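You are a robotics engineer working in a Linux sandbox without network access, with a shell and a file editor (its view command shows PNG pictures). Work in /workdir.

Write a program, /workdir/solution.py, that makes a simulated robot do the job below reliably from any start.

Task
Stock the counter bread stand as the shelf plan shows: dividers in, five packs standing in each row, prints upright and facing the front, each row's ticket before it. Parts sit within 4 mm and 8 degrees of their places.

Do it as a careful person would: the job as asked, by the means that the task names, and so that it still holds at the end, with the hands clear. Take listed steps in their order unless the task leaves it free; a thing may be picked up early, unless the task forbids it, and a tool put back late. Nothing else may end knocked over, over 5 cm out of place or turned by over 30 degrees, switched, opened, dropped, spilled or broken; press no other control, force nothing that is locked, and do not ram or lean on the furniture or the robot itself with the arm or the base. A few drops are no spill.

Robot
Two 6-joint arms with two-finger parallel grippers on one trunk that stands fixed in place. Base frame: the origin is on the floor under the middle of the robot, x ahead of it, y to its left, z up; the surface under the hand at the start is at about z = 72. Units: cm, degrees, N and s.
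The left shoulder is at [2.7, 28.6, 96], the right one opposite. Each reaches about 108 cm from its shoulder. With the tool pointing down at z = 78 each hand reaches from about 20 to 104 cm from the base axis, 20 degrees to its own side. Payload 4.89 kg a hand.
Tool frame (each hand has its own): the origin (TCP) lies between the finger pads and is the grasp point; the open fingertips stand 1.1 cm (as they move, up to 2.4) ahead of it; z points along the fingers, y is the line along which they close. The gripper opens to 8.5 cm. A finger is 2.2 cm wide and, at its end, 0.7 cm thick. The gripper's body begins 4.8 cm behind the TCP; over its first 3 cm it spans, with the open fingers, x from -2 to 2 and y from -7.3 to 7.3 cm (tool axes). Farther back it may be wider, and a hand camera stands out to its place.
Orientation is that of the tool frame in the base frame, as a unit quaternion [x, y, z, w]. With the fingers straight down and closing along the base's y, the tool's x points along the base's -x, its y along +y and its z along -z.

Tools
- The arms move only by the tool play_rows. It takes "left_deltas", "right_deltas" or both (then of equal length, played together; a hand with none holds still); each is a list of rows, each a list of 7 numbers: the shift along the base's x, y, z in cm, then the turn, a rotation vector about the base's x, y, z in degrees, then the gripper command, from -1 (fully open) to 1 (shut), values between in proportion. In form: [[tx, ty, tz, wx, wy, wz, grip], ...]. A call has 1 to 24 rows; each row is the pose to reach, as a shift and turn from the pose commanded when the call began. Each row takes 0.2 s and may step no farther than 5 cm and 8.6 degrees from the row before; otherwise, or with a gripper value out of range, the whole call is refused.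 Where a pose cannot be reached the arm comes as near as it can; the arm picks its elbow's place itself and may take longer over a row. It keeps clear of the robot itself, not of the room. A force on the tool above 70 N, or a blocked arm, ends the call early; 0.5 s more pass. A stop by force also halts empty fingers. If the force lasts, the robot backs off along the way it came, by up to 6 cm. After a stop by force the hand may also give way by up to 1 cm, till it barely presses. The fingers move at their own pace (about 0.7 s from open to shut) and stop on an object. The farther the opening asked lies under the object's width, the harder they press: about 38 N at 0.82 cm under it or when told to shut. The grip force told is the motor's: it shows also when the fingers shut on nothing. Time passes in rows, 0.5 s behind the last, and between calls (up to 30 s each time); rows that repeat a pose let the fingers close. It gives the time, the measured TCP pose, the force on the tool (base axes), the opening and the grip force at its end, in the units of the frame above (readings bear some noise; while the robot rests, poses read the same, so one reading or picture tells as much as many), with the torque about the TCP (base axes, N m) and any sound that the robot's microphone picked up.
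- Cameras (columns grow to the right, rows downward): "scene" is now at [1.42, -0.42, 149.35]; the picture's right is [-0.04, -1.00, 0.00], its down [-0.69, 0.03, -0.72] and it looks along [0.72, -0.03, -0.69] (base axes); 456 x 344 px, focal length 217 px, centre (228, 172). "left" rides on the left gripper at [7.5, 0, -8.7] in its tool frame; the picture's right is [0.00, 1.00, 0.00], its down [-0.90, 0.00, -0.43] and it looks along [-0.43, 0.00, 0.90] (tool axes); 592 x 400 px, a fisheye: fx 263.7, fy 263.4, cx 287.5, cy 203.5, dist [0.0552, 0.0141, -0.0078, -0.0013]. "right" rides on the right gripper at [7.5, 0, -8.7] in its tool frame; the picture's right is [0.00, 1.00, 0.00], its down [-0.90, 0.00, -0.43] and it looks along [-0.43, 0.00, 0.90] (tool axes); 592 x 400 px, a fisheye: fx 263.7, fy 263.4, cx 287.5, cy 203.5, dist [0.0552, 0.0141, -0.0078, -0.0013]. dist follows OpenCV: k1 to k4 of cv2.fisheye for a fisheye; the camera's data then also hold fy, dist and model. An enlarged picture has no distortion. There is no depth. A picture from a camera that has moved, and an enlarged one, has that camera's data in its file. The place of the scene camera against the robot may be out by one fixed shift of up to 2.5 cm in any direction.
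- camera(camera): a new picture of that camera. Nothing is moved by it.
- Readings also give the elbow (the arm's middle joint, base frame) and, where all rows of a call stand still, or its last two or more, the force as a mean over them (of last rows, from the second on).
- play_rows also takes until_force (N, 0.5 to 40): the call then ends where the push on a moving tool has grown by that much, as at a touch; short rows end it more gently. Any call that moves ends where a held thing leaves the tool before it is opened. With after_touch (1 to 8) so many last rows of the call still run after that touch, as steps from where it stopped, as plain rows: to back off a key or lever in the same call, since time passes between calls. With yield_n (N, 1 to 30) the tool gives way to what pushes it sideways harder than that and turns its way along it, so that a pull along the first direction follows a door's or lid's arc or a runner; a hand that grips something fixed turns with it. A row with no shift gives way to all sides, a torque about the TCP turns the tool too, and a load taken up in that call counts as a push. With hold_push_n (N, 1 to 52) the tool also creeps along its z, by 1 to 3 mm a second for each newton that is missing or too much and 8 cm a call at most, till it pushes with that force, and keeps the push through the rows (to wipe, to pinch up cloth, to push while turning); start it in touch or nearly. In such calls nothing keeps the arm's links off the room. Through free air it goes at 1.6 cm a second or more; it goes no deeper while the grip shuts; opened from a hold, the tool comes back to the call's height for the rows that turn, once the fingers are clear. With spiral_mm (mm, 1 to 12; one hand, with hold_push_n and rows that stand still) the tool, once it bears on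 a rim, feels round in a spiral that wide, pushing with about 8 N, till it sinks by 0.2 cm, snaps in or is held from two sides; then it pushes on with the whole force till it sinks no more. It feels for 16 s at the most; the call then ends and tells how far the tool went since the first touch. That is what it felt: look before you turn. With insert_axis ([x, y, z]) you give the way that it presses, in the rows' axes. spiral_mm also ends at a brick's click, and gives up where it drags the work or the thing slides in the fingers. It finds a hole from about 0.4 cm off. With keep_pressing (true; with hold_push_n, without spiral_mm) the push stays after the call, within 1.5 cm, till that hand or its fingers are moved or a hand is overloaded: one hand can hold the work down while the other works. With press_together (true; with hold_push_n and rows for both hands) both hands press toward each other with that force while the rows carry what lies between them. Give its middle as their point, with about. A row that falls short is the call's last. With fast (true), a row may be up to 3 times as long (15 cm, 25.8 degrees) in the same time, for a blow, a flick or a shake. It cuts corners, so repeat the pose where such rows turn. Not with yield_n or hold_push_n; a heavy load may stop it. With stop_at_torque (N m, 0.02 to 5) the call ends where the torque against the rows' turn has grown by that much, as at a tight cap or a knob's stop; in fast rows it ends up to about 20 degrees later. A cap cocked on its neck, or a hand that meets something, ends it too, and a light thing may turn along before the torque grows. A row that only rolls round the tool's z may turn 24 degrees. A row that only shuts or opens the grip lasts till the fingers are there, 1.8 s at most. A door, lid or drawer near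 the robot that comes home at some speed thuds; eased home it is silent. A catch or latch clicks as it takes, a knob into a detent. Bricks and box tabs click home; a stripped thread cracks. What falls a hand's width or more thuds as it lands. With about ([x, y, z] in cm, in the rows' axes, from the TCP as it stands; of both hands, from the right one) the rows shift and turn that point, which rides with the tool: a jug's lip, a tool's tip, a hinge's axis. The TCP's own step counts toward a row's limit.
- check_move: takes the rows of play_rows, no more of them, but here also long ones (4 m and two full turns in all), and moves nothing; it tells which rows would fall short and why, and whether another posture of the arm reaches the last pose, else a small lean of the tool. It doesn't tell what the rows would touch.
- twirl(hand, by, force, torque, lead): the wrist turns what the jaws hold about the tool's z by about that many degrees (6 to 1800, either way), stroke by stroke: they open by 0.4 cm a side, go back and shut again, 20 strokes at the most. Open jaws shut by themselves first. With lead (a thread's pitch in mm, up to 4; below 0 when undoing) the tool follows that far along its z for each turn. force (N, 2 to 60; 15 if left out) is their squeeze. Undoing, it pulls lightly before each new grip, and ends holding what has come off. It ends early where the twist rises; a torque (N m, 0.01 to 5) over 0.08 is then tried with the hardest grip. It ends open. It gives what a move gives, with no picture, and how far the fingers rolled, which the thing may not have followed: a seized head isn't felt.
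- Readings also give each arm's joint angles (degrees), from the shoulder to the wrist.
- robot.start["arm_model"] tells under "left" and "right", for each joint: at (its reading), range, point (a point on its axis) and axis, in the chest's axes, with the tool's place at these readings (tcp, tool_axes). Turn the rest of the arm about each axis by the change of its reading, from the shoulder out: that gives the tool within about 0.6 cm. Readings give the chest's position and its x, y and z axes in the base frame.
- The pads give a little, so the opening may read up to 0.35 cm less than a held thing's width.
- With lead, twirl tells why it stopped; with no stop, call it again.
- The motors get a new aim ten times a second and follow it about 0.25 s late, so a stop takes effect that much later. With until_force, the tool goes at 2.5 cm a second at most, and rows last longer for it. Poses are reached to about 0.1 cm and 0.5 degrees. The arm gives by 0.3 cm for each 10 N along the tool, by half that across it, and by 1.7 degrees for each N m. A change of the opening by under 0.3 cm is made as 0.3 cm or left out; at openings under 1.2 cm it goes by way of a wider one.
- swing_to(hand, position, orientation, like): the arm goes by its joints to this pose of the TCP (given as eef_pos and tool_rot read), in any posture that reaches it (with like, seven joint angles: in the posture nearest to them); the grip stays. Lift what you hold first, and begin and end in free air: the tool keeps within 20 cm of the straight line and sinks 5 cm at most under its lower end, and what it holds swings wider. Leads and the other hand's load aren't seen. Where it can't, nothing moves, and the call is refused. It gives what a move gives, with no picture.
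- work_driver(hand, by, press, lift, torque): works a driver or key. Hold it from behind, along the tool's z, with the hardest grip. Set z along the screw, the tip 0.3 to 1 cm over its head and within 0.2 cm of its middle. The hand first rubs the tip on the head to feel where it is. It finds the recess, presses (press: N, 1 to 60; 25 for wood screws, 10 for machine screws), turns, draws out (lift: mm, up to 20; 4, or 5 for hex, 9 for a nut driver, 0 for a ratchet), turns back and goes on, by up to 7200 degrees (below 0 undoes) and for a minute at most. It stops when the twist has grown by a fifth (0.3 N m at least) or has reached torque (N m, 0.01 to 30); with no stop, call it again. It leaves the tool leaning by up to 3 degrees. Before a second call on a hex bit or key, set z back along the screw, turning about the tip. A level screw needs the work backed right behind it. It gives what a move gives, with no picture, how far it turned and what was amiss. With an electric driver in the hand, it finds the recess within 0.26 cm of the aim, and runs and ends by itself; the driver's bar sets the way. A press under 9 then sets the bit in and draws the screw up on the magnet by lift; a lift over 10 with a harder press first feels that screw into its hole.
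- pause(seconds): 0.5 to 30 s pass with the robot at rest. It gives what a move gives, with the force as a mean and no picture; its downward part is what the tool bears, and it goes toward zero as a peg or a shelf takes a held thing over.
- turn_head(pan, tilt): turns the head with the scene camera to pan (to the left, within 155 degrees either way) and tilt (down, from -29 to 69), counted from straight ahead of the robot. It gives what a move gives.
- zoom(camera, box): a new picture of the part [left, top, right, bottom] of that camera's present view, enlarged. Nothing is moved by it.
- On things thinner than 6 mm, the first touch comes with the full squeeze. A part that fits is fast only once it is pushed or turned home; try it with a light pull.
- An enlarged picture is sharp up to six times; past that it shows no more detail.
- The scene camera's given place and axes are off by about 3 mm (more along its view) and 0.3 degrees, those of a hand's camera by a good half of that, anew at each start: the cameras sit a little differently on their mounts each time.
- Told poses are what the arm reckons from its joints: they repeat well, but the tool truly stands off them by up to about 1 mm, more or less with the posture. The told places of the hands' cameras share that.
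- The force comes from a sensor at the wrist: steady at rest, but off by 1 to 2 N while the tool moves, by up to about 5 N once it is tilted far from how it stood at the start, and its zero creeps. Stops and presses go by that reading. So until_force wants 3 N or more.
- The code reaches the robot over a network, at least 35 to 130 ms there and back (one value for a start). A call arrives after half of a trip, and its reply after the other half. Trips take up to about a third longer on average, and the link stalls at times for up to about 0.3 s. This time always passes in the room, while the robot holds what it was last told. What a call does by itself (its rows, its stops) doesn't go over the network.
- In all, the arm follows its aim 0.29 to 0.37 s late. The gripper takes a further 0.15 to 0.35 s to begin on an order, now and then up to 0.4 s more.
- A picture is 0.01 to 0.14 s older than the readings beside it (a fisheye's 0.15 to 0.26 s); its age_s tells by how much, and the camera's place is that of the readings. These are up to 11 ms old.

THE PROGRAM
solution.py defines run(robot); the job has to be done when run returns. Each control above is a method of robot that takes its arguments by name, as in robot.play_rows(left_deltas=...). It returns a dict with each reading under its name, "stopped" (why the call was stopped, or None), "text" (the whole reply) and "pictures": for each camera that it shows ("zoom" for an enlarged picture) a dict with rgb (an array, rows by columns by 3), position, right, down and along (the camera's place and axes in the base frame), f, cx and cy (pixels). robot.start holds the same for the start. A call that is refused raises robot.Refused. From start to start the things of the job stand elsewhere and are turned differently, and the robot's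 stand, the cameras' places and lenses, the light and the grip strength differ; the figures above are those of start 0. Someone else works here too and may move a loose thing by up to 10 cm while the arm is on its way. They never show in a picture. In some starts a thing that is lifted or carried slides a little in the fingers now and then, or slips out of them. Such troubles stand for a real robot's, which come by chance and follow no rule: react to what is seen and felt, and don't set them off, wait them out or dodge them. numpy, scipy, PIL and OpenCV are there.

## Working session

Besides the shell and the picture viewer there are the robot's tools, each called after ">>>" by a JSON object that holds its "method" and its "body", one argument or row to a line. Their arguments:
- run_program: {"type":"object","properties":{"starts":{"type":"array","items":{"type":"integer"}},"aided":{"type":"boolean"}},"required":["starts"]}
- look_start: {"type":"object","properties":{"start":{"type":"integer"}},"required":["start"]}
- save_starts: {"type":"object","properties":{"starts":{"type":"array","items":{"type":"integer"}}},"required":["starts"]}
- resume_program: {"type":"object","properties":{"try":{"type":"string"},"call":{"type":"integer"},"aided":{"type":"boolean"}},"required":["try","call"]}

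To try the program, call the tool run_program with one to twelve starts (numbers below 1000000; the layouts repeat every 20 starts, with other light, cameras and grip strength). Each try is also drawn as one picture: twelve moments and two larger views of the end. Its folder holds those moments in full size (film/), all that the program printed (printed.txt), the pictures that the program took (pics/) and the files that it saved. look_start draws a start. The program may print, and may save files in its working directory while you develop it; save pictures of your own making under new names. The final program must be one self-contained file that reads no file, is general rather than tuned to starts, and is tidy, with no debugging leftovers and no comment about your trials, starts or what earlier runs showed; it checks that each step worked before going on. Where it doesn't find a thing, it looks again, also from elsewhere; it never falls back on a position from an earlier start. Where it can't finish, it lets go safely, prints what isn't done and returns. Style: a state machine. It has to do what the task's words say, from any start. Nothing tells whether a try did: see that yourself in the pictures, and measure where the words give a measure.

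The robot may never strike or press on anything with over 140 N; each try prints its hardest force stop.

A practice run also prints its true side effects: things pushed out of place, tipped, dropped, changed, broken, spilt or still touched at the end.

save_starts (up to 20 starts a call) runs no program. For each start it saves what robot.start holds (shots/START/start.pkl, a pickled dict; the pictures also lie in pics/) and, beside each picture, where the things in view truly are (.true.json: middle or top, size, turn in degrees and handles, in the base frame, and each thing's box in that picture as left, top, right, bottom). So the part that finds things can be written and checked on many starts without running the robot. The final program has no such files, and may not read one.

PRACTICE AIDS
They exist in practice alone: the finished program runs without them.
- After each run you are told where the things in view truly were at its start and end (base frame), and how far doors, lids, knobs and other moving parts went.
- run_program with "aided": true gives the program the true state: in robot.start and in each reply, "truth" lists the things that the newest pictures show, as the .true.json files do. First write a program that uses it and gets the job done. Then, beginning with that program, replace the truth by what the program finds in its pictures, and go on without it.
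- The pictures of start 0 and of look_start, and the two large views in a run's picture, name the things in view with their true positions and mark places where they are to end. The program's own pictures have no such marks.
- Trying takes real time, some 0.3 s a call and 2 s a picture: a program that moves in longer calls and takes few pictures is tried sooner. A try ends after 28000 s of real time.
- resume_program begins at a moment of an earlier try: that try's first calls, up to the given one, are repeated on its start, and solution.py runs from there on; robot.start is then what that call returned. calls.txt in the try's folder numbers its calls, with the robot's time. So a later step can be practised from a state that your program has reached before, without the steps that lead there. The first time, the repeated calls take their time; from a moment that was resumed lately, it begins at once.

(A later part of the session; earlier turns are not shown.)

```bash
cd /workdir/dev; cat src/g_job.py
```

```text
# ---------------------------------------------------------------- what is known of the counter

# seat: the part's pose in the stand's axes.
Task = collections.namedtuple("Task", "part seat")
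# A part's way in one grip. in_the_air: seat is then a pose in the base frame; aside: see Planner.first_leg.
Leg = collections.namedtuple("Leg", "cost hand grip seat in_the_air aside", defaults=[False, 0.0])

COUNTER = np.array([(x, y, TABLE_Z + z) for x, z in ((48, 0), (118, 28)) for y in (-72, 66)])
SWEEP = [np.array([x, y * way, TABLE_Z + 3]) for x, way in ((65, 1), (90, -1)) for y in (-50, -25, 0, 25, 50)]
MEETINGS = [shift(68, 0, TABLE_Z + 30) @ turn(z=yaw) @ turn(x=roll) for yaw in range(0, 360, 15) for roll in (0, -20, 20)]


class GiveUp(Exception):
    pass


class Counter:
    """The stand with the parts that are in it, and the shelf plan behind it."""

    def __init__(self):
        self.stand = self.plan = self.order = None
        self.placed = []

    def stand_sightings(self, view):
        guesses = headed_all_ways(view.spots("slate", TABLE_Z + 3, 25), shift(z=-3), 15)
        fits = search([STAND], view, guesses, 15, [3, 3, 1.5, 0, 0, 8])
        return [shift(z=TABLE_Z - pose[2, 3]) @ pose for pose in distinct(fits, 0.55, 10)]

    def read_plan(self, view):
        """Finds the card, and reads the rows' colours off it from left to right."""
        label = shift(z=-4.3) @ PLAN_LEAN @ shift(y=-PLAN_COLUMNS[1])
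        guesses = [shift(*spot) @ turn(z=angle) @ label
                   for spot in view.spots("yellow", TABLE_Z + 4.4, 8) for angle in range(-45, 46, 15)]
        for card in distinct(search(PLAN, view, guesses, 6, [3, 3, 0.3, 0, 0, 10]), 0.65, 0)[:1]:
            stripes = [apply(card, [(0, y + 1.1, z) for z in range(9, 24)]) for y in PLAN_COLUMNS]
            order = [max(COLOURS, key=lambda colour: view.painted(colour, stripe)) for stripe in stripes]
            if len(set(order)) == 3:
                self.plan, self.order = card, order
        return self.plan is not None

    def plan_boxes(self):
        return [] if self.plan is None else [(self.plan, *PLAN_BOX)]

    def part_boxes(self, margin=0.0, but=None):
        return [task.part.box(self.stand @ task.seat, margin) for task in self.placed if task is not but]

    def stand_boxes(self):
        return [(self.stand, *box) for box in STAND_BOXES]

    def obstacles(self):
        return [*self.plan_boxes(), *self.stand_boxes(), *self.part_boxes()]

    def over(self, part, seat, offset):
        """A part's pose this far, in the stand's axes, off where it is set down in a seat."""
        seat = part.as_set_down(seat)
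        place = shift(*seat[:3, 3])
        return self.stand @ place @ offset @ inverse(place) @ seat

    def way_in(self, part, seat):
        """The poses that a hand has to allow for when it brings a part into a seat."""
        offsets = [shift(z=1.5) @ part.entry, *(offset for offset, _ in part.way_down)]
        leant = [offset @ turn(y=-part.play_in_hand[4]) for offset in offsets]
        return [self.over(part, seat, offset) for offset in (np.eye(4), *offsets, *leant)]

    def fit_stand(self, view, guess, spread, screens=()):
        """Fits the stand's outline together with the slots, or the dividers in them."""
        dividers = [task for task in self.placed if isinstance(task.part, Divider)]
        shapes = [STAND, *(Shape("white edge", [apply(seat, part.shapes[0].faces[0])]) for part, seat in dividers)]
        hidden = [*screens, *((guess, *box) for box in SIDE_BOXES * (len(dividers) == 2)),
                  *(task.part.box(guess @ task.seat, (0.3, 0, 0)) for task in self.placed[2:])]
        return fit(shapes + [SLOTS] * (len(dividers) < 2), [view], guess, spread, hidden)

    def tasks(self):
        """The job in the plan's order. The middle row comes last, so that packs can change hands in it."""
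        divider, packs = Divider(), [Pack(colour) for colour in self.order]
        return ([Task(divider, shift(1.9, y, 4.9)) for y in SLOT_Y]
                + [Task(packs[row], shift(8.78 - 3.65 * place, ROW_Y[row], 5.7) @ turn(y=15))
                   for row in (0, 2, 1) for place in range(5)]
                + [Task(Ticket(colour), shift(-12.25, y, 3.0)) for colour, y in zip(self.order, ROW_Y)])

    def stops(self, part):
        """Free seats where a part can be left for another hand or grip."""
        def count(y):
            return sum(isinstance(task.part, type(part)) and abs(task.seat[1, 3] - y) < 3 for task in self.placed)

        if isinstance(part, Pack):
            return [shift(-6.5, y, 5.7) for y in ROW_Y if count(y) < 4]
        if isinstance(part, Ticket):
            return [shift(-12.25, y, 3.0) @ turn(z=yaw) for y in ROW_Y if not count(y) for yaw in (0, 180)]
        return []


def raised(tool, distance):
    """The tool drawn upward in the plane of its pads."""
    return shift(*(distance * frame(UP, tool[:3, 1])[:3, 0])) @ tool


def cheapest(legs):
    return min(legs, key=lambda leg: leg.cost, default=Leg(np.inf, None, None, None))


class Planner:
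    """Finds the easiest way to bring a part to its seat: straight, by way of a stop, or from hand to hand."""

    def __init__(self, counter, hands, task):
        part = self.part = task.part
        self.hands, self.obstacles = hands, counter.obstacles()

        def legs_into(seat):
            return [Leg(cost, *hold, seat) for hold, cost in self.holds(counter.way_in(part, seat), part.grips).items()]

        straight = [leg for symmetry in part.symmetries for leg in legs_into(task.seat @ symmetry)]
        self.legs = list(straight)
        for legs in map(legs_into, counter.stops(part)):
            onward = self.joined({(leg.hand, leg.grip): leg.cost for leg in legs}, straight)
            self.legs += [leg._replace(cost=leg.cost + 3 + onward.cost) for leg in legs]

    def holds(self, poses, grips, clearance=3.5):
        """What it costs to hold the part in all these poses, for each hand and grip that can."""
        costs = {}
        for grip in grips:
            tools, corners = [pose @ grip.pose for pose in poses], gripper_corners(grip.width + self.part.let_go)
            corners, slant = np.array([apply(tool, corners) for tool in tools]), angle_between(tools[0][:3, 2], -UP)
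            if slant > 60 or corners[..., 2].min() < TABLE_Z + clearance or count_inside(corners, self.obstacles):
                continue
            for hand in self.hands:
                spare = min(map(hand.arm.spare, [shift(z=max(TRAVEL_Z - tools[0][2, 3], 8)) @ tools[0], *tools]))
                if spare > 0.4:
                    across = abs(tools[0][1, 3] - hand.arm.base[1])
                    costs[hand, grip] = grip.cost / 2 + slant / 30 + max(0.0, 1 - spare / 2) + across / 100
        return costs

    @staticmethod
    def joined(holds, legs):
        """The cheapest of the legs that begin with one of the holds."""
        return cheapest(leg._replace(cost=leg.cost + holds.get((leg.hand, leg.grip), np.inf)) for leg in legs)

    def first_leg(self, source, crowd, failures):
        """The leg that takes the part up, if possible by a grip that hasn't failed yet.

        A stray part has a crowd of points round it. To keep off them, the open fingers may come down a little aside."""
        part, pose, asides = self.part, self.part.as_gripped(source), {}
        holds = self.holds([pose], part.grips) if crowd is None else self.holds([pose], part.grips + part.edge_grips, 0.6)
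        for hand, grip in holds:
            holds[hand, grip] += 2 * failures[grip]
            if crowd is not None:
                touches = {aside: count_inside(crowd, gripper_boxes(pose @ grip.pose @ shift(y=aside), grip.ajar))
                           for aside in np.array([0, -0.5, 0.5]) * (grip.ajar - grip.width - 0.5 * (not grip.soft))}
                cost, asides[grip] = min((count / 8 + abs(aside), aside) for aside, count in touches.items())
                holds[hand, grip] += cost
        leg = self.joined(holds, self.legs + [self.offer(*hold) for hold in holds if hold[1] in part.edge_grips])
        return leg._replace(aside=asides.get(leg.grip, 0.0))

    def offer(self, hand, grip):
        """The leg that ends with the part held out to the other hand."""
        inward, grips = (1, -1.2 * np.sign(hand.arm.base[1]), -0.1), self.grips_beside(grip)
        offers = [Leg(8 + angle_between((pose @ grip.pose)[:3, 2], inward) / 12, hand, grip, pose, True)
                  for pose in MEETINGS]
        return cheapest(leg._replace(cost=leg.cost + self.take_over(leg, grips).cost)
                        for leg in offers if leg.cost < 11.5 and hand.arm.spare(leg.seat @ grip.pose) > 2)

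    def grips_beside(self, first):
        """The grips by which a second hand can take the part without touching the first."""
        fingers = np.concatenate([filled(pose, np.subtract(low, 0.35), np.add(high, 0.35))
                                  for pose, low, high in gripper_boxes(first.pose, first.width)[:6]])
        return [grip for grip in self.part.grips if not count_inside(fingers, gripper_boxes(grip.pose, grip.ajar))]

    def take_over(self, offer, grips):
        """The leg by which the other hand takes what is held out."""
        return self.joined(self.holds([offer.seat], grips), [leg for leg in self.legs if leg.hand is not offer.hand])


# ---------------------------------------------------------------- the state machine

class Job:
    """Each state is a method that does one step, checks it and returns the next state."""

    VISITS = 12

    def __init__(self, robot):
        self.link = Link(robot)
        self.hands = [Hand(self.link, side) for side in ("left", "right")]
        self.cameras = {hand: HandCamera(hand) for hand in self.hands}
        self.scene = SceneCamera(self.link)
        self.counter = Counter()
        self.todo, self.undone = [], []
        self.visits, self.failures = collections.Counter(), collections.Counter()   # of states, of grips; per task
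        self.overview = None                          # the newest view of the whole counter
        self.loose = collections.defaultdict(list)    # the poses of the parts to take, the next one first
        self.last_seen = []                           # spots at which to look first
        self.seen = None                              # the pose of a part that was set down or traced
        self.crowd = None                             # boxes of the things round it, if it was traced
        self.hand, self.leg = self.hands[0], None     # the hand over the counter, and what is planned for the part
        self.held = self.taken_at = None              # the part's pose in the tool's axes; the tool's when taking it up
        self.probe = np.eye(4)                        # a shift of the seat, found by touch or by trial

    def run(self):
        state = self.prepare
        while state:
            self.visits[state] += 1
            try:
                if self.visits[state] > self.VISITS:
                    raise GiveUp(f"the step '{state.__name__}' does not succeed")
                state = state()
            except (GiveUp, self.link.robot.Refused) as reason:
                print(f"Trouble: {reason}.")
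                state = None if state in (self.give_up, self.inspect) else self.give_up
        undone = [task.part.name for task in self.undone + self.todo] if self.counter.order else ["the whole job"]
        print(f"Not done: {', '.join(undone)}." if undone else "The stand is stocked.")

    # -- helpers

    @property
    def task(self):
        return self.todo[0]

    @property
    def part(self):
        return self.task.part

    def begin_task(self):
        self.visits.clear()
        self.failures.clear()
        self.crowd, self.last_seen = None, []

    def planner(self):
        return Planner(self.counter, self.hands, self.task)

    def use(self, hand):
        """Only one hand works over the counter at a time."""
        if hand is not self.hand:
            self.hand.park()
            self.hand = hand
        return hand

    def look(self, box=None):
        return self.cameras[self.hand].look(box)

    def views_of(self, spots, distance, glance=13, yaw=0):
        """One view after the other of the spots, each from the free hand on its side."""
        free = [hand for hand in self.hands if self.held is None or hand is not self.leg.hand]
        for index, spot in enumerate(spots):
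            if any(np.linalg.norm(spot - other) < 5 for other in spots[:index]):
                continue
            for hand in sorted(free, key=lambda hand: abs(hand.arm.base[1] - spot[1]) - 20 * (hand is self.hand)):
                pose = hand.viewpoint(spot, distance, glance, yaw)
                if pose is not None and not self.use(hand).travel(pose, FULL_OPENING):
                    yield self.look()
                    break

    def look_over_counter(self):
        self.hand.park()
        self.overview = self.scene.look(COUNTER, self.counter.plan_boxes())
        return self.overview

    def loose_parts(self, view, expected=None):
        """The parts of the present kind that are not in their seats. A file of packs goes on beyond the view."""
        view.screens += self.counter.part_boxes(0.2)
        poses = [pose for pose in self.part.sightings(view, expected)
                 if not count_inside(pose[:3, 3], self.counter.part_boxes(0.3) + self.counter.plan_boxes())]
        while isinstance(self.part, Pack) and 0 < len(poses) < sum(task.part is self.part for task in self.todo):
            poses.append(levelled(poses[-1]) @ shift(x=CARTON_PITCH) @ turn(y=15))
        return poses

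    def traced(self, spots):
        """Looks from three sides at one spot after the other, till the part shows there in whatever posture."""
        part, counter = self.part, self.counter
        for spot in spots if part.skin else []:
            views = [view for yaw in (-100, 0, 100) for view in self.views_of([spot], 28, max(part.glance, 25), yaw)]
            if len(views) < 2:
                continue
            known = [(other.skin, counter.stand @ seat) for other, seat in counter.placed if other.skin]
            found = locate(part.skin, views, strewn(spot, 12), known + [(part.skin, pose) for pose in self.loose[part]])
            note("part", part.name, found.share, found.pose)
            if found.share > part.least_evidence:
                self.seen, self.last_seen = part.right_way_up(found.pose, views), [found.pose[:3, 3]]
                self.crowd = self.crowd_round(self.seen, views)
                return True
        return False

    def crowd_round(self, pose, views):
        """Points in the things that stand round a part."""
        bodies = [kind.body(other) for kind in dict.fromkeys(task.part for task in self.todo)
                  for other in self.loose[kind] or kind.sightings(views[1]) if apart(other, pose)[0] > 3]
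        fixed = [filled(*box) for box in self.counter.stand_boxes() + self.counter.part_boxes()]
< truncated lines 286-322 >
...    """Measures the part's pose near a place in the stand; False if it doesn't show there."""
        part, counter, view = self.part, self.counter, self.look()
        self.measure_stand(view, [part.box(counter.stand @ place, (1, 0, 0))])
        found = fit(part.shapes, [view], counter.stand @ place, part.play_in_seat, counter.stand_boxes())
        note("part", part.name, found.share, found.pose)
        self.seen, self.crowd, self.last_seen = found.pose, None, [found.pose[:3, 3]]
        return found.share > part.least_share

    def tool_for(self, offset):
        """The tool's pose that has the held part this far off its seat, in the stand's axes."""
        return self.counter.over(self.part, self.leg.seat, self.probe @ offset) @ inverse(self.held)

    def lookout(self):
        """Beside the seat and over everything, with the camera between the slots or straight over a divider."""
        stand, over = self.counter.stand, self.tool_for(shift(z=14.4 - self.leg.seat[2, 3]))
        camera = inverse(stand) @ over @ CAMERA_ON_TOOL
        for y in [0] if isinstance(self.part, Divider) else sorted(SLOT_Y, key=lambda y: abs(y - camera[1, 3])):
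            pose = shift(*((y - camera[1, 3]) * stand[:3, 1])) @ over
            if abs(y + 25 * camera[1, 2]) < 18 and self.hand.arm.spare(pose) > 0.5 and self.hand.passes(pose):
                return pose
        return over

    def height_over(self, offset):
        return (self.hand.pose - self.tool_for(offset))[2, 3]

    # -- states

    def prepare(self):
        for hand in self.hands:
            self.cameras[hand].calibrate()
            hand.park()
        return self.survey

    def survey(self):
        """Finds the stand with the scene camera, or else with a hand's, and measures it from close by."""
        counter, overview = self.counter, self.look_over_counter()
        views = itertools.chain([overview], self.views_of(SWEEP[:5], 45))
        for rough in itertools.chain.from_iterable(map(counter.stand_sightings, views)):
            for view in self.views_of([rough[:3, 3]], 36):
                counter.stand = fit([STAND], [view], slide(STAND, view, rough, 14).pose, [2, 2, 0.1, 0, 0, 3],
                                    reaches=(24, 12, 6, 3)).pose
                if self.measure_stand(view):
                    self.scene.calibrate(overview, counter.stand)
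                    return self.choose if counter.order else self.read_plan
        raise GiveUp("the stand is not to be found")

    def read_plan(self):
        counter = self.counter
        views = itertools.chain([self.overview], self.views_of([spot + (10, 0, 8) for spot in SWEEP[5:]], 45, 60))
        if not any(map(counter.read_plan, views)):
            raise GiveUp("the shelf plan is not to be found")
        for hand in self.hands:
            hand.tall_things = counter.plan_boxes()
        self.todo = counter.tasks()
        return self.true_up

    def true_up(self):
        for hand in sorted(self.hands, key=lambda hand: hand is not self.hand):
            self.cameras[self.use(hand)].true_up(self.counter.stand)
        return self.choose

    def choose(self):
        if not self.todo:
            return self.inspect
        if self.held is not None:
            return self.carry
        return self.approach if self.loose[self.part] else self.find

    def find(self):
        """Has a hand look where the part was last, where the scene camera gives a clue, and at last all over."""
        again, self.crowd = self.visits[self.find] > 1, None
        if again:
            self.look_over_counter()
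        self.overview.screens = self.counter.plan_boxes() + self.counter.part_boxes(0.5)
        spots = self.last_seen + self.part.clues(self.overview)
        for group in (spots, SWEEP) if again else (spots,):
            for view in self.views_of(group, 27, self.part.glance):
                self.loose[self.part] = self.loose_parts(view)
                if self.loose[self.part]:
                    return self.approach
            if again and self.traced(group):
                return self.judge
        if again:
            raise GiveUp(f"a {self.part.name} is not to be found")
        return self.find

    def approach(self):
        """Picks a hand and a grip, and hovers over the part. One that can't be had waits till its fellows are gone."""
        poses = self.loose[self.part]
        self.leg = self.planner().first_leg(poses[0], self.crowd, self.failures)
        if len(poses) > 1 and (self.leg.cost > 20 or sum(self.failures.values()) > 2):
            poses.pop(0)
            self.failures.clear()
            self.crowd = None
            return self.approach
        if self.leg.cost == np.inf:
            raise GiveUp(f"no hand can bring the {self.part.name} to its place")
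        note("leg", self.leg.hand.side, (self.part.grips + self.part.edge_grips).index(self.leg.grip), self.leg.cost, self.leg.aside, len(poses))
        hover = raised(self.part.as_gripped(poses[0]) @ self.leg.grip.pose, 8)
        if self.use(self.leg.hand).travel(hover, self.leg.grip.ajar):
            self.failures[self.leg.grip] += 1
            return self.approach
        return self.aim if self.crowd is None else self.grasp

    def aim(self):
        """Looks again, and goes on only if the part is right under the fingers."""
        (source, *others), view = self.loose[self.part], self.look()
        if count_inside(source[:3, 3], [(self.counter.stand, (-14, -19, 0), (13, 19, 12))]):
            found = fit(self.part.shapes, [view], source, self.part.play_in_seat)
            seen = [found.pose, *others] if found.share > 0.4 else []
        else:
            seen = self.loose_parts(view, source)
        self.loose[self.part], self.last_seen = seen, [source[:3, 3]]
        if not seen:
            return self.trace
        note("part", self.part.name, 1, seen[0])
        return self.grasp if near(levelled(seen[0]), levelled(source), 1.5, 6) else self.approach

    def grasp(self):
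        source, bare = self.loose[self.part].pop(0), self.hand.load()
        self.last_seen = [source[:3, 3]]
        if not self.seize(self.leg, self.part.as_gripped(source)):
            return self.trace
        self.taken_at = self.hand.pose
        self.hand.go(shift(z=3) @ self.taken_at, 1)
        note("load", self.hand.load() - bare)
        return self.carry

    def carry(self):
        hand, leg = self.use(self.leg.hand), self.leg
        hand.go(shift(z=3) @ hand.pose, 1)
        stopped = self.holding() and hand.travel(leg.seat @ inverse(self.held) if leg.in_the_air else self.lookout())
        if not self.holding():
            return self.lost
        if stopped:
            return self.carry
        return self.check_offer if leg.in_the_air else self.align

    def check_offer(self):
        """The other hand looks at what is held out; if it is held otherwise than thought, it is held out anew."""
        giver = self.leg
        self.hand = next(hand for hand in self.hands if hand is not giver.hand)
        if self.traced([giver.seat[:3, 3]]) and not near(self.seen, giver.seat, 0.8, 15):
            held = inverse(giver.hand.pose) @ self.seen
            leg = self.planner().offer(giver.hand, dataclasses.replace(giver.grip, pose=inverse(held)))
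            if leg.cost == np.inf:
                raise GiveUp(f"the {self.part.name} cannot change hands")
            self.leg, self.held = leg, held
            return self.carry
        return self.take_over if self.holding() else self.lost

    def take_over(self):
        giver, planner = self.leg, self.planner()
        taker = planner.take_over(giver, planner.grips_beside(giver.grip))
        if taker.hand.travel(raised(giver.seat @ taker.grip.pose, 8), taker.grip.ajar):
            return self.check_offer
        if not self.seize(taker, giver.seat):
            return self.check_offer
        giver.hand.grip(giver.grip.ajar)
        giver.hand.go(giver.hand.pose @ shift(z=-10), 1)
        giver.hand.park()
        return self.carry

    def align(self):
        """Measures the stand, and the part in the fingers, in one picture."""
        view, tool = self.look(WIDEST if isinstance(self.part, Divider) else WIDE), self.hand.pose
        if not self.measure_stand(view, [self.part.box(tool @ self.held, 0.4)]):
            return self.survey
        found = self.part.fit_in_hand(view, tool @ self.held)
        note("part", self.part.name, found.share, found.pose)
        if found.share > 0.3:
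            self.held = inverse(tool) @ found.pose
        return self.enter

    def enter(self):
        """Brings the part to just over its seat."""
        hand, part = self.hand, self.part
        self.probe = shift(*part.probes[self.visits[self.back_out] % len(part.probes)])
        entry = self.tool_for(part.entry)
        if hand.follow([(shift(z=max(self.height_over(part.entry), 0)) @ entry, 2), (entry, 1.5)]):
            return self.back_out
        return self.perch if isinstance(part, Divider) else self.insert

    def perch(self):
        """Stands a divider in its slots with its nose on the front wall, and grips it anew in case it has slid."""
        hand, perch = self.hand, self.part.perch
        touched = hand.follow([(self.tool_for(shift(z=up) @ perch), step) for up, step in ((1, 0.4), (-0.5, 0.15))],
                              until_force=5)
        note("sag", self.height_over(perch), hand.force)
        if not touched or self.height_over(perch) > 3.5:
            return self.back_out
        hand.grip(self.leg.grip.ajar)
        hand.go(self.tool_for(perch), 0.4, until_force=5)
        hand.close(self.leg.grip)
        return self.feel_wall

    def feel_wall(self):
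        """Lifts the divider a little and backs it up to the stand's back wall, till it gets no farther."""
        hand, back, felt = self.hand, self.counter.stand[:3, 0], -0.7
        start, wall, beyond = (self.tool_for(nose_down(4, x, 4.3)) for x in (felt, 0, 0.9))
        if hand.go(start, 0.7):
            return self.back_out
        for _ in range(5):
            hand.go(beyond, 0.06, until_force=3)
            before, felt = felt, (hand.pose - wall)[:3, 3] @ back
            note("wall", felt, hand.force)
            if -0.3 < felt < before + 0.06:
                break
        self.probe = shift(x=felt - 0.06) @ self.probe
        return self.insert if self.holding() else self.lost

    def insert(self):
        part = self.part
        self.hand.follow([(self.tool_for(pose), step) for pose, step in part.way_down], until_force=part.push)
        note("in", (self.hand.pose - self.tool_for(np.eye(4)))[:3, 3], self.hand.force)
        height = self.height_over(np.eye(4))
        if self.holding() and height < 0.6:
            return self.release
        return self.feel_slot if self.holding() and height < 1.6 and isinstance(part, Ticket) else self.back_out

    def feel_slot(self):
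        """A ticket that stands on its holder's rim feels round for the slot."""
        self.hand.play([self.hand.pose] * 2, hold_push_n=6, spiral_mm=4, insert_axis=[0, 0, -1])
        off = (self.hand.pose - self.tool_for(np.eye(4)))[:3, 3] @ self.counter.stand[:3, :3]
        note("in", off, self.hand.force)
        self.probe = shift(*off[:2]) @ self.probe
        return self.release if self.holding() and off[2] < 0.45 else self.back_out

    def back_out(self):
        """The part has caught on something: it is lifted, and brought up again."""
        if not self.holding():
            return self.lost
        self.hand.go(shift(z=max(1 - self.height_over(self.part.entry), 0)) @ self.hand.pose, 1)
        return self.carry

    def release(self):
        hand, part = self.hand, self.part
        upright, self.held = self.tool_for(np.eye(4)), None
        hand.grip(self.leg.grip.width + part.let_go)
        hand.follow([(shift(z=lift) @ upright, step) for lift, step in ((1.7, 0.35), (3.8, 0.7), (9, 2))])
        return self.verify

    def verify(self):
        place = self.part.as_set_down(self.leg.seat)
        return self.judge if self.measure_part(place) else self.trace

    def judge(self):
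        """A part that is not in its seat is taken up again; a pack in its seat has to lean like its fellows."""
        if not self.part.is_in(self.counter.stand @ self.task.seat, self.seen):
            self.loose[self.part].insert(0, self.seen)
            return self.approach
        if isinstance(self.part, Pack) and not 9 < roll_and_lean(self.seen)[1] < 21.5 and self.visits[self.lean] < 3:
            return self.lean
        return self.tick_off

    def lean(self):
        """With the outside of the shut fingers, tips an upright pack back, or pushes in the foot of one that slouches."""
        hand, grip, stand = self.use(self.leg.hand), self.leg.grip, self.counter.stand
        middle = shift(*self.seen[:3, 3]) @ turn(z=heading(stand))

        def at(x, z):
            return middle @ shift(x, 0, z) @ grip.pose

        if roll_and_lean(self.seen)[1] < 15:
            height, end = 1.5, 0.3 * self.visits[self.lean] - 1.75
        else:
            height, end = -0.5, (inverse(middle) @ stand @ self.task.seat)[0, 3] - 2.6
        hand.travel(at(-3.2, 8), 0.0)
        hand.go(at(-3.2, 3.5), 1)
        hand.follow([(at(-3.2, height), 0.5), (at(end, height), 0.25)], until_force=4)
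        hand.follow([(at(end - 0.4, height + 0.5), 0.5), (at(end + 1.4, 9), 2)])
        hand.grip(grip.ajar)
        return self.judge if self.measure_part(self.task.seat) else self.trace

    def tick_off(self):
        self.counter.placed.append(self.todo.pop(0))
        self.begin_task()
        return self.choose

    def lost(self):
        """The part has left the fingers."""
        self.held, self.last_seen = None, [np.append(self.leg.hand.pose[:2, 3], TABLE_Z + 3)]
        self.use(self.leg.hand)
        return self.trace

    def trace(self):
        """Looks for the part in any posture near where it was last."""
        return self.judge if self.traced(self.last_seen) else self.find

    def give_up(self):
        """Puts back what is held, and goes on without this kind of part if the rest can do without it."""
        if self.held is not None:
            hand = self.use(self.leg.hand)
            hand.travel(shift(z=8) @ self.taken_at)
            hand.go(self.taken_at, 0.4, until_force=4)
            hand.grip(self.leg.grip.ajar)
            self.held = None
        dropped = [task for task in self.todo if task.part is self.part or isinstance(self.part, Divider)]
        self.undone += dropped
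        self.todo = self.todo[len(dropped):]
        self.begin_task()
        return self.choose

    def inspect(self):
        for view in self.views_of([apply(self.counter.stand, (-3, y, 5)) for y in SLOT_Y], 27, 25, heading(self.counter.stand)):
            self.measure_stand(view)
        self.hand.park()


def run(robot):
    Job(robot).run()
```

```bash
cd /workdir/dev; sed -n 280,326p src/g_job.py; cat src/e_parts.py
```

```text
    def crowd_round(self, pose, views):
        """Points in the things that stand round a part."""
        bodies = [kind.body(other) for kind in dict.fromkeys(task.part for task in self.todo)
                  for other in self.loose[kind] or kind.sightings(views[1]) if apart(other, pose)[0] > 3]
        fixed = [filled(*box) for box in self.counter.stand_boxes() + self.counter.part_boxes()]
        points = np.concatenate([woodwork(views, pose[:3, 3]), *bodies, *fixed])
        beyond = np.abs(apply(inverse(pose), points)) - self.part.half
        return points[(beyond.max(1) > 0) & (beyond.max(1) < 12)]

    def holding(self):
        return self.leg.hand.holds(self.leg.grip)

    def seize(self, leg, pose):
        """Goes down over a part and closes the fingers on it. If they don't hold it, they come up again."""
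        hand, grip = leg.hand, leg.grip
        pose = pose @ shift(*(leg.aside * grip.pose[:3, 1]))
        tool = pose @ grip.pose
        stopped = hand.go(raised(tool, 4.5), 1.5) or hand.go(tool, 0.5, until_force=5 if grip.soft else 6)
        short = apart(hand.pose, tool)[0] + 0.2 if stopped else 0
        if short < 1.1:
            if stopped:
                hand.go(raised(tool, short))
            hand.close(grip)
            note("seize", short, hand.opening, hand.squeeze, hand.force)
            if hand.holds(grip):
                self.leg, self.held = leg, inverse(raised(tool, short)) @ pose
                return True
            hand.grip(grip.ajar)
        hand.go(raised(tool, 8), 2)
        self.failures[grip] += 1
        return False

    def measure_stand(self, view, screens=()):
        """Brings the stand's pose up to date; False if the view doesn't show it near its last place."""
        found = self.counter.fit_stand(view, self.counter.stand, [0.3, 0.3, 0.04, 0, 0, 0.6], screens)
        note("stand", found.share, found.pose)
        if found.share > 0.6:
            self.counter.stand = shift(z=TABLE_Z - found.pose[2, 3]) @ found.pose
        return found.share > 0.6

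    def measure_part(self, place):
        """Measures the part's pose near a place in the stand; False if it doesn't show there."""
        part, counter, view = self.part, self.counter, self.look()
        self.measure_stand(view, [part.box(counter.stand @ place, (1, 0, 0))])
        found = fit(part.shapes, [view], counter.stand @ place, part.play_in_seat, counter.stand_boxes())
        note("part", part.name, found.share, found.pose)
# ---------------------------------------------------------------- the kinds of part

@dataclasses.dataclass(frozen=True, eq=False)
class Grip:
    """The tool's pose in the part's axes, the part's width between the pads, and the openings before and in the hold."""

    pose: np.ndarray
    width: float
    ajar: float
    ask: float
    cost: float = 0.0
    soft: bool = False


def grip_pose(tip, width, yaw, tilt):
    """The tool coming from above with its fingertips at a point of the part, tilted in the plane of its pads."""
    return shift(*tip) @ turn(z=yaw) @ FINGERS_DOWN @ turn(y=tilt) @ shift(z=-tip_reach(width))


def distinct(fits, least, distance):
    """The poses of the fits that are good enough, without those that repeat a better one."""
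    poses = []
    for pose, share in best_first(fits):
        if share >= least and all(apart(pose, other)[0] > distance for other in poses):
            poses.append(pose)
    return poses


class Part:
    """What the kinds of part have in common. Each kind gives:

    half: half its size; shapes: its outlines as it stands; skin: its paints on all sides;
    grips: the ways to hold it for setting it down; edge_grips: the ways to take it up when it has fallen over;
    play_in_hand, play_in_seat: how far its pose may be off there;
    entry: its offset from the seat where it is still free; way_down: the offsets from there on, with their pace;
    push: the force that ends that way; probes: sideways shifts to try in turn if it catches;
    let_go: by how much the fingers open from it; glance: how far off the vertical it is best seen."""

    skin, edge_grips, least_evidence = [], [], np.inf
    symmetries = [np.eye(4)]
    glance, least_share = 13, 0.3

    def fit_in_hand(self, view, guess):
        return fit(self.shapes, [view], guess, self.play_in_hand, reaches=(24, 12, 6, 4), hinge=0.8)

    def box(self, pose, margin=0.0):
        return pose, -self.half - margin, self.half + margin

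    def body(self, pose):
        return filled(*self.box(pose))

    def right_way_up(self, pose, views):
        """The pose, or else one that looks nearly the same and fits the views better."""
        return pose

    def as_gripped(self, pose):
        """The pose that the part takes when the fingers close on it; what looks nearly upright or flat is so."""
        angles = roll_and_lean(pose)
        square = 90 * np.round(angles / 90)
        roll, lean = np.where(np.abs(angles - square) < (4, 10), square, angles)
        return levelled(pose) @ turn(x=roll) @ turn(y=lean)

    def as_set_down(self, seat):
        return seat

    def is_in(self, seat, pose):
        return any(near(seat @ symmetry, pose, 0.55, 8) for symmetry in self.symmetries)


def nose_down(angle, back, up):
    """A divider tipped forward about its lower back corner, and shifted."""
    return shift(10.85 + back, 0, up - 2.5) @ turn(y=-angle) @ shift(-10.85, 0, 2.5)


class Divider(Part):
    name = "divider"
    half = np.array([10.85, 0.15, 2.5])
    shapes = [Shape("white edge", strip([(-10.8, 2.5), (10.8, 2.5)], -0.16, 0.16))]
    grips = [Grip(grip_pose((0, 0, abs(tilt) / 75 - 0.7), 0.3, yaw, tilt), 0.3, 2.5, 0.0)
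             for yaw in (0, 180) for tilt in (0, -15, -30, -45)]
    play_in_hand, play_in_seat = [0, 0.05, 0, 0, 0, 0.4], [0.2, 0.3, 0.1, 0, 0.5, 1]
    entry, push, let_go = nose_down(-4.2, -1, 9), 10, 1.2
    symmetries = [np.eye(4), turn(z=180)]
    perch = nose_down(-4.2, -1, 0)
    way_down = [(nose_down(10, 0, 4.3), 0.15), (nose_down(0, 0, 0.4), 0.2), (shift(z=-0.3), 0.15)]
    probes = [(0, 0), (0, 0), (0, 0.2), (0, -0.2)]

    def clues(self, view):
        """Wood that is far from all print comes first."""
        prints = [spot for paint in (*COLOURS, "yellow") for spot in view.spots(paint, TABLE_Z + 4, 4)]
        return sorted(view.spots("wood", TABLE_Z + 2, 10),
                      key=lambda spot: -min([12, *(np.linalg.norm(spot - other) for other in prints)]))[:3]

    def sightings(self, view, expected=None):
        """Top edges that stand over a wooden rack."""
        gleam = (view.mask("white edge") > 0.5).astype(np.uint8)
        lines = cv2.HoughLinesP(gleam, 1, np.pi / 360, 50, minLineLength=60, maxLineGap=6)
        fits = []
        for line in [] if lines is None else lines.reshape(-1, 2, 2):
            ends = view.onto(line, TABLE_Z + 5.8)
            if not (on_counter(ends).all() and view.shows(ends).any()):
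                continue
            guess = frame((ends[1] - ends[0]) * np.sign(ends[1, 0] - ends[0, 0] + 1e-6), UP, ends.mean(0) - 2.5 * UP)
            along = np.arange(-16, 16, 0.25)
            beside = apply(guess, [[(x, y, -1.3) for x in along] for y in (-1.0, -0.6, 0.6, 1.0)])
            wooden = along[sample(view.mask("wood"), view.project(beside)).max(0) > 0.5]
            if len(wooden) > 24 and np.ptp(wooden) < 13:
                guess = guess @ shift(x=wooden.min() + 5)
                if not any(near(guess, found.pose, 0.6, 1) for found in fits):
                    fits.append(fit(self.shapes, [view], guess, [0.5, 1, 0, 0, 0, 4], reaches=(8, 5, 3)))
        poses = distinct([found for found in fits if self.overhangs(view, found.pose)], 0.4, 2.5)
        return sorted(poses, key=lambda pose: abs(pose[1, 3]) if expected is None else apart(pose, expected)[0])

    def overhangs(self, view, pose):
        """Whether the top edge also stands out from the bare counter, as no gap between two things does."""
        lines = apply(pose, [[(x, y, 2.5) for x in np.arange(-10.5, 10.6, 0.25)] for y in (-0.6, 0, 0.6)])
        bare = sample(view.colour, view.project(lines)).min(axis=(0, 2)) > 0.5
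        return np.sum(bare & (sample(view.mask("white edge"), view.project(lines))[1] > 0.5) & view.shows(lines[1])) > 10


def askew(yaw, lean, up):
    """A pack turned and leant about its bottom, and lifted. Turned, it is shorter than its row is wide."""
    return shift(0, -yaw / 130, up - 3.3) @ turn(z=yaw) @ turn(y=lean) @ shift(z=3.3)


CARTON_PITCH = 5.17


class Pack(Part):
    half = np.array([1.75, 5.85, 3.3])
    grips = [Grip(grip_pose((0, 0, abs(tilt) / 70 - 0.2), 3.5, yaw, tilt), 3.48, 5.3, 3.31, cost, soft=True)
             for yaw, cost in ((-90, 0), (90, 1.5)) for tilt in (0, -9, 9, -17, 17, -24, 24, -31, 31)]
    edge_grips = [Grip(turn(y=side) @ grip_pose((0, y, -1.2), 6.9, yaw, tilt), 6.9, 8.2, 6.65, soft=True)
                  for side in (-90, 90) for y in (-1.3, 1.3) for yaw in (-90, 90) for tilt in (0, -20, 20)]
    least_share, least_evidence = 0.5, 18
    play_in_hand, play_in_seat = [0.03, 0.06, 0.5, 0.8, 12, 0.5], [1.0, 0.4, 0.05, 1, 10, 5]
    entry, push, let_go = askew(-20, -4, 7.2), 4, 0.55
    way_down = [(askew(-20, -4, 6.9), 0.4), (askew(-20, -7, 2.9), 0.45), (askew(0, -7, 1.2), 0.25),
                (askew(0, -7, 0.5), 0.35), (askew(0, -7, -0.2), 0.15)]
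    probes = [(0, 0), (-0.2, 0), (-0.3, -0.3), (-0.3, 0.3)]

    def __init__(self, colour):
        self.name, self.colour = f"{colour} pack", colour
        self.shapes = [Shape(colour, BAND), Shape((colour, "crust"), BAND, BUN)]
        self.skin = [Shape(colour, BAND), Shape(f"{colour} seam", SEAMS), Shape("label", LABEL),
                     Shape(f"{colour} bun", uncovered(BUN, BAND + LABEL, 0.85)),
                     Shape("film", uncovered(FILM, BAND + LABEL, 0.7))]

    def clues(self, view):
        spots = view.spots(self.colour, TABLE_Z + 5.5, 8)
        return [np.mean([other for other in spots if np.linalg.norm(other - spot) < 16], axis=0) for spot in spots]

    def sightings(self, view, expected=None):
        """Standing packs; those with none in front of them come first."""
        def has_bun(pose):
            return view.painted("crust", apply(pose, [(-0.3, y, 1.2) for y in np.linspace(-2.5, 0.3, 8)])) > 0.5

        def found_from(guesses, radius, lean, yaw):
            return search(self.shapes, view, guesses, radius, [2, 2, 0.1, 0.5, lean, yaw], 20, has_bun)

        poses = [] if expected is None else distinct(found_from([expected], 1.5, 8, 5), 0.5, 3.0)
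        if not poses:
            spots = view.spots(self.colour, TABLE_Z + 5.7, 4)
            guesses = headed_all_ways(spots, shift(0.8, -2.3, -2) @ turn(y=12), 20)
            poses = distinct(found_from(guesses, 2.5, 5, 15), 0.42, 3.0)
        column = [levelled(pose) @ shift(x=CARTON_PITCH * place) @ turn(y=lean)
                  for pose in poses[:1] for place in range(-4, 2) for lean in (15, 0, 30, -15)]
        poses = distinct(found_from(poses + column, 1.5, 8, 4), 0.5, 3.0)
        return sorted(poses, key=lambda pose: sum((inverse(pose) @ other)[0, 3] < -1 for other in poses))

    def body(self, pose):
        points = super().body(np.eye(4))
        return apply(pose, points[np.sum(np.abs(points / self.half) ** 3, axis=1) < 1])

    def as_gripped(self, pose):
        """The fingers rock a leaning pack upright; one that has tipped far over they right only in part."""
        roll, lean = roll_and_lean(pose)
        if abs(lean) > 62:
            return super().as_gripped(pose)
        rolled = levelled(pose) @ turn(x=roll if abs(roll) > 4 else 0)
        if -12 < lean < 36:
            return rolled @ shift(x=np.interp(lean, (-12, 16, 36), (0.48, -0.63, -0.1)))
        return rolled @ turn(y=np.clip(0.75 * lean, -33, 33))

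    def as_set_down(self, seat):
        """Upright on the place of its bottom, which leaves room for a finger behind it."""
        return levelled(seat) @ shift(x=-3.4 * seat[0, 2])

    def is_in(self, seat, pose):
        """Whether it stands on its place, however it leans."""
        foot = untwist(inverse(self.as_set_down(seat)) @ self.as_set_down(pose))
        return bool(np.all(np.abs([*foot[:3], *roll_and_lean(pose), foot[5]]) < (1.1, 0.9, 0.6, 8, 38, 9)))


class Ticket(Part):
    half = np.array([0.2, 2.8, 2.2])
    grips = ([Grip(grip_pose((0, 0, 0.3), 0.4, yaw, tilt), 0.4, 1.8, 0.0)
              for yaw in (-90, 90) for tilt in (0, -15, 15, -30, 30, 45)]
             + [Grip(grip_pose((0, 0, 1.0), 0, 0, tilt) @ shift(z=1.8), 5.6, 6.6, 5.3, 4)
                for tilt in (-15, -25, -35, -45)])
    edge_grips = [Grip(turn(y=side * slant) @ grip_pose((0, 0, -0.7), 5.6, yaw, 0), 5.6, 6.8, 5.3)
                  for side in (-1, 1) for slant in (75, 90, 120) for yaw in (0, 180)]
    least_evidence = 7
    play_in_hand, play_in_seat = [0.05, 0.25, 1, 1, 1, 1], [0.3, 0.3, 0.3, 2, 6, 2]
    entry, push, let_go = shift(z=2.8), 6, 0.9
    way_down = [(shift(z=2.0), 0.2), (shift(z=-0.4), 0.15)]
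    probes = [(0, 0), (0, 0.2), (0, -0.2), (0.17, 0), (-0.17, 0)]
    glance = 38

    def __init__(self, colour):
        self.name, self.colour = f"{colour} ticket", colour
        self.shapes = [Shape((colour, "yellow"), cuboid((-0.2, -2.8, -1.1), self.half)),
                       Shape("yellow", plate(-2.58, 2.58, -1.1, 1.0, -0.2))]
        across = np.linspace(-2.8, 2.8, 9)
        self.skin = [Shape(colour, tiles(across, np.linspace(-2.2, 2.2, 7), 0.2),
                           tiles(across, (1.05, 1.6, 2.2), -0.2), tiles(across, (-2.2, -1.6, -1.05), -0.2),
                           *(cuboid((-0.2, y, z), (0.2, y + 1.4, z + 0.01)) for y in across[:-1:2] for z in (-2.2, 2.2))),
                     Shape("yellow", tiles(0.92 * across, np.linspace(-1.05, 1.05, 4), -0.2))]

    def fit_in_hand(self, view, guess):
        """In the hand no holder hides its foot."""
        whole = Shape((self.colour, "yellow"), cuboid(-self.half, self.half))
        return fit([whole], [view], guess, self.play_in_hand, reaches=(24, 12, 6, 4), hinge=1.2)

    def right_way_up(self, pose, views):
        """Its top is where the pale lettering is."""
        view = min(views, key=lambda view: unit(apply(inverse(pose), view.eye))[0])
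        lettering = [[(-0.2, y, z) for y in np.linspace(-1.2, 1.2, 13)] for z in (1.4, 1.6, 1.8)]

        def paleness(way):
            colour = sample(view.colour, view.project(apply(way, lettering)))
            return np.median(colour.min(2) / (colour.max(2) + 0.01))

        return max((pose, pose @ turn(x=180)), key=paleness)

    def clues(self, view):
        return [pose[:3, 3] for pose in self.sightings(view)] + view.spots("yellow", TABLE_Z + 3, 10)

    def sightings(self, view, expected=None):
        """The ticket with its price in view, or from any side if it is where it was expected."""
        def along(pose, x, z):
            return apply(pose, [(x, y, z) for y in np.linspace(-2.3, 2.3, 12)])

        guesses = [] if expected is None else [expected @ turn(z=yaw) for yaw in (0, -12, 12)]
        fits = search(self.shapes, view, guesses, 1.5, [0.5, 0.5, 0.05, 0, 1.5, 4])
        if not distinct(fits, 0.5, 0):
            guesses = headed_all_ways(view.spots("yellow", TABLE_Z + 3, 4), np.eye(4), 15)
            guesses = [guess for guess in guesses if apply(inverse(guess), view.eye)[0] < -2]
            fits = [found for found in search(self.shapes, view, guesses, 2.5, [2, 2, 0.05, 0, 1, 10], tries=24)
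                    if view.painted("yellow", along(found.pose, -0.2, 0.3)) > 0.3]
        fits = [found for found in fits if view.painted(self.colour, along(found.pose, -0.1, 2.1)) > 0.2]
        return distinct(fits, 0.5, 4.0)[:1]
```

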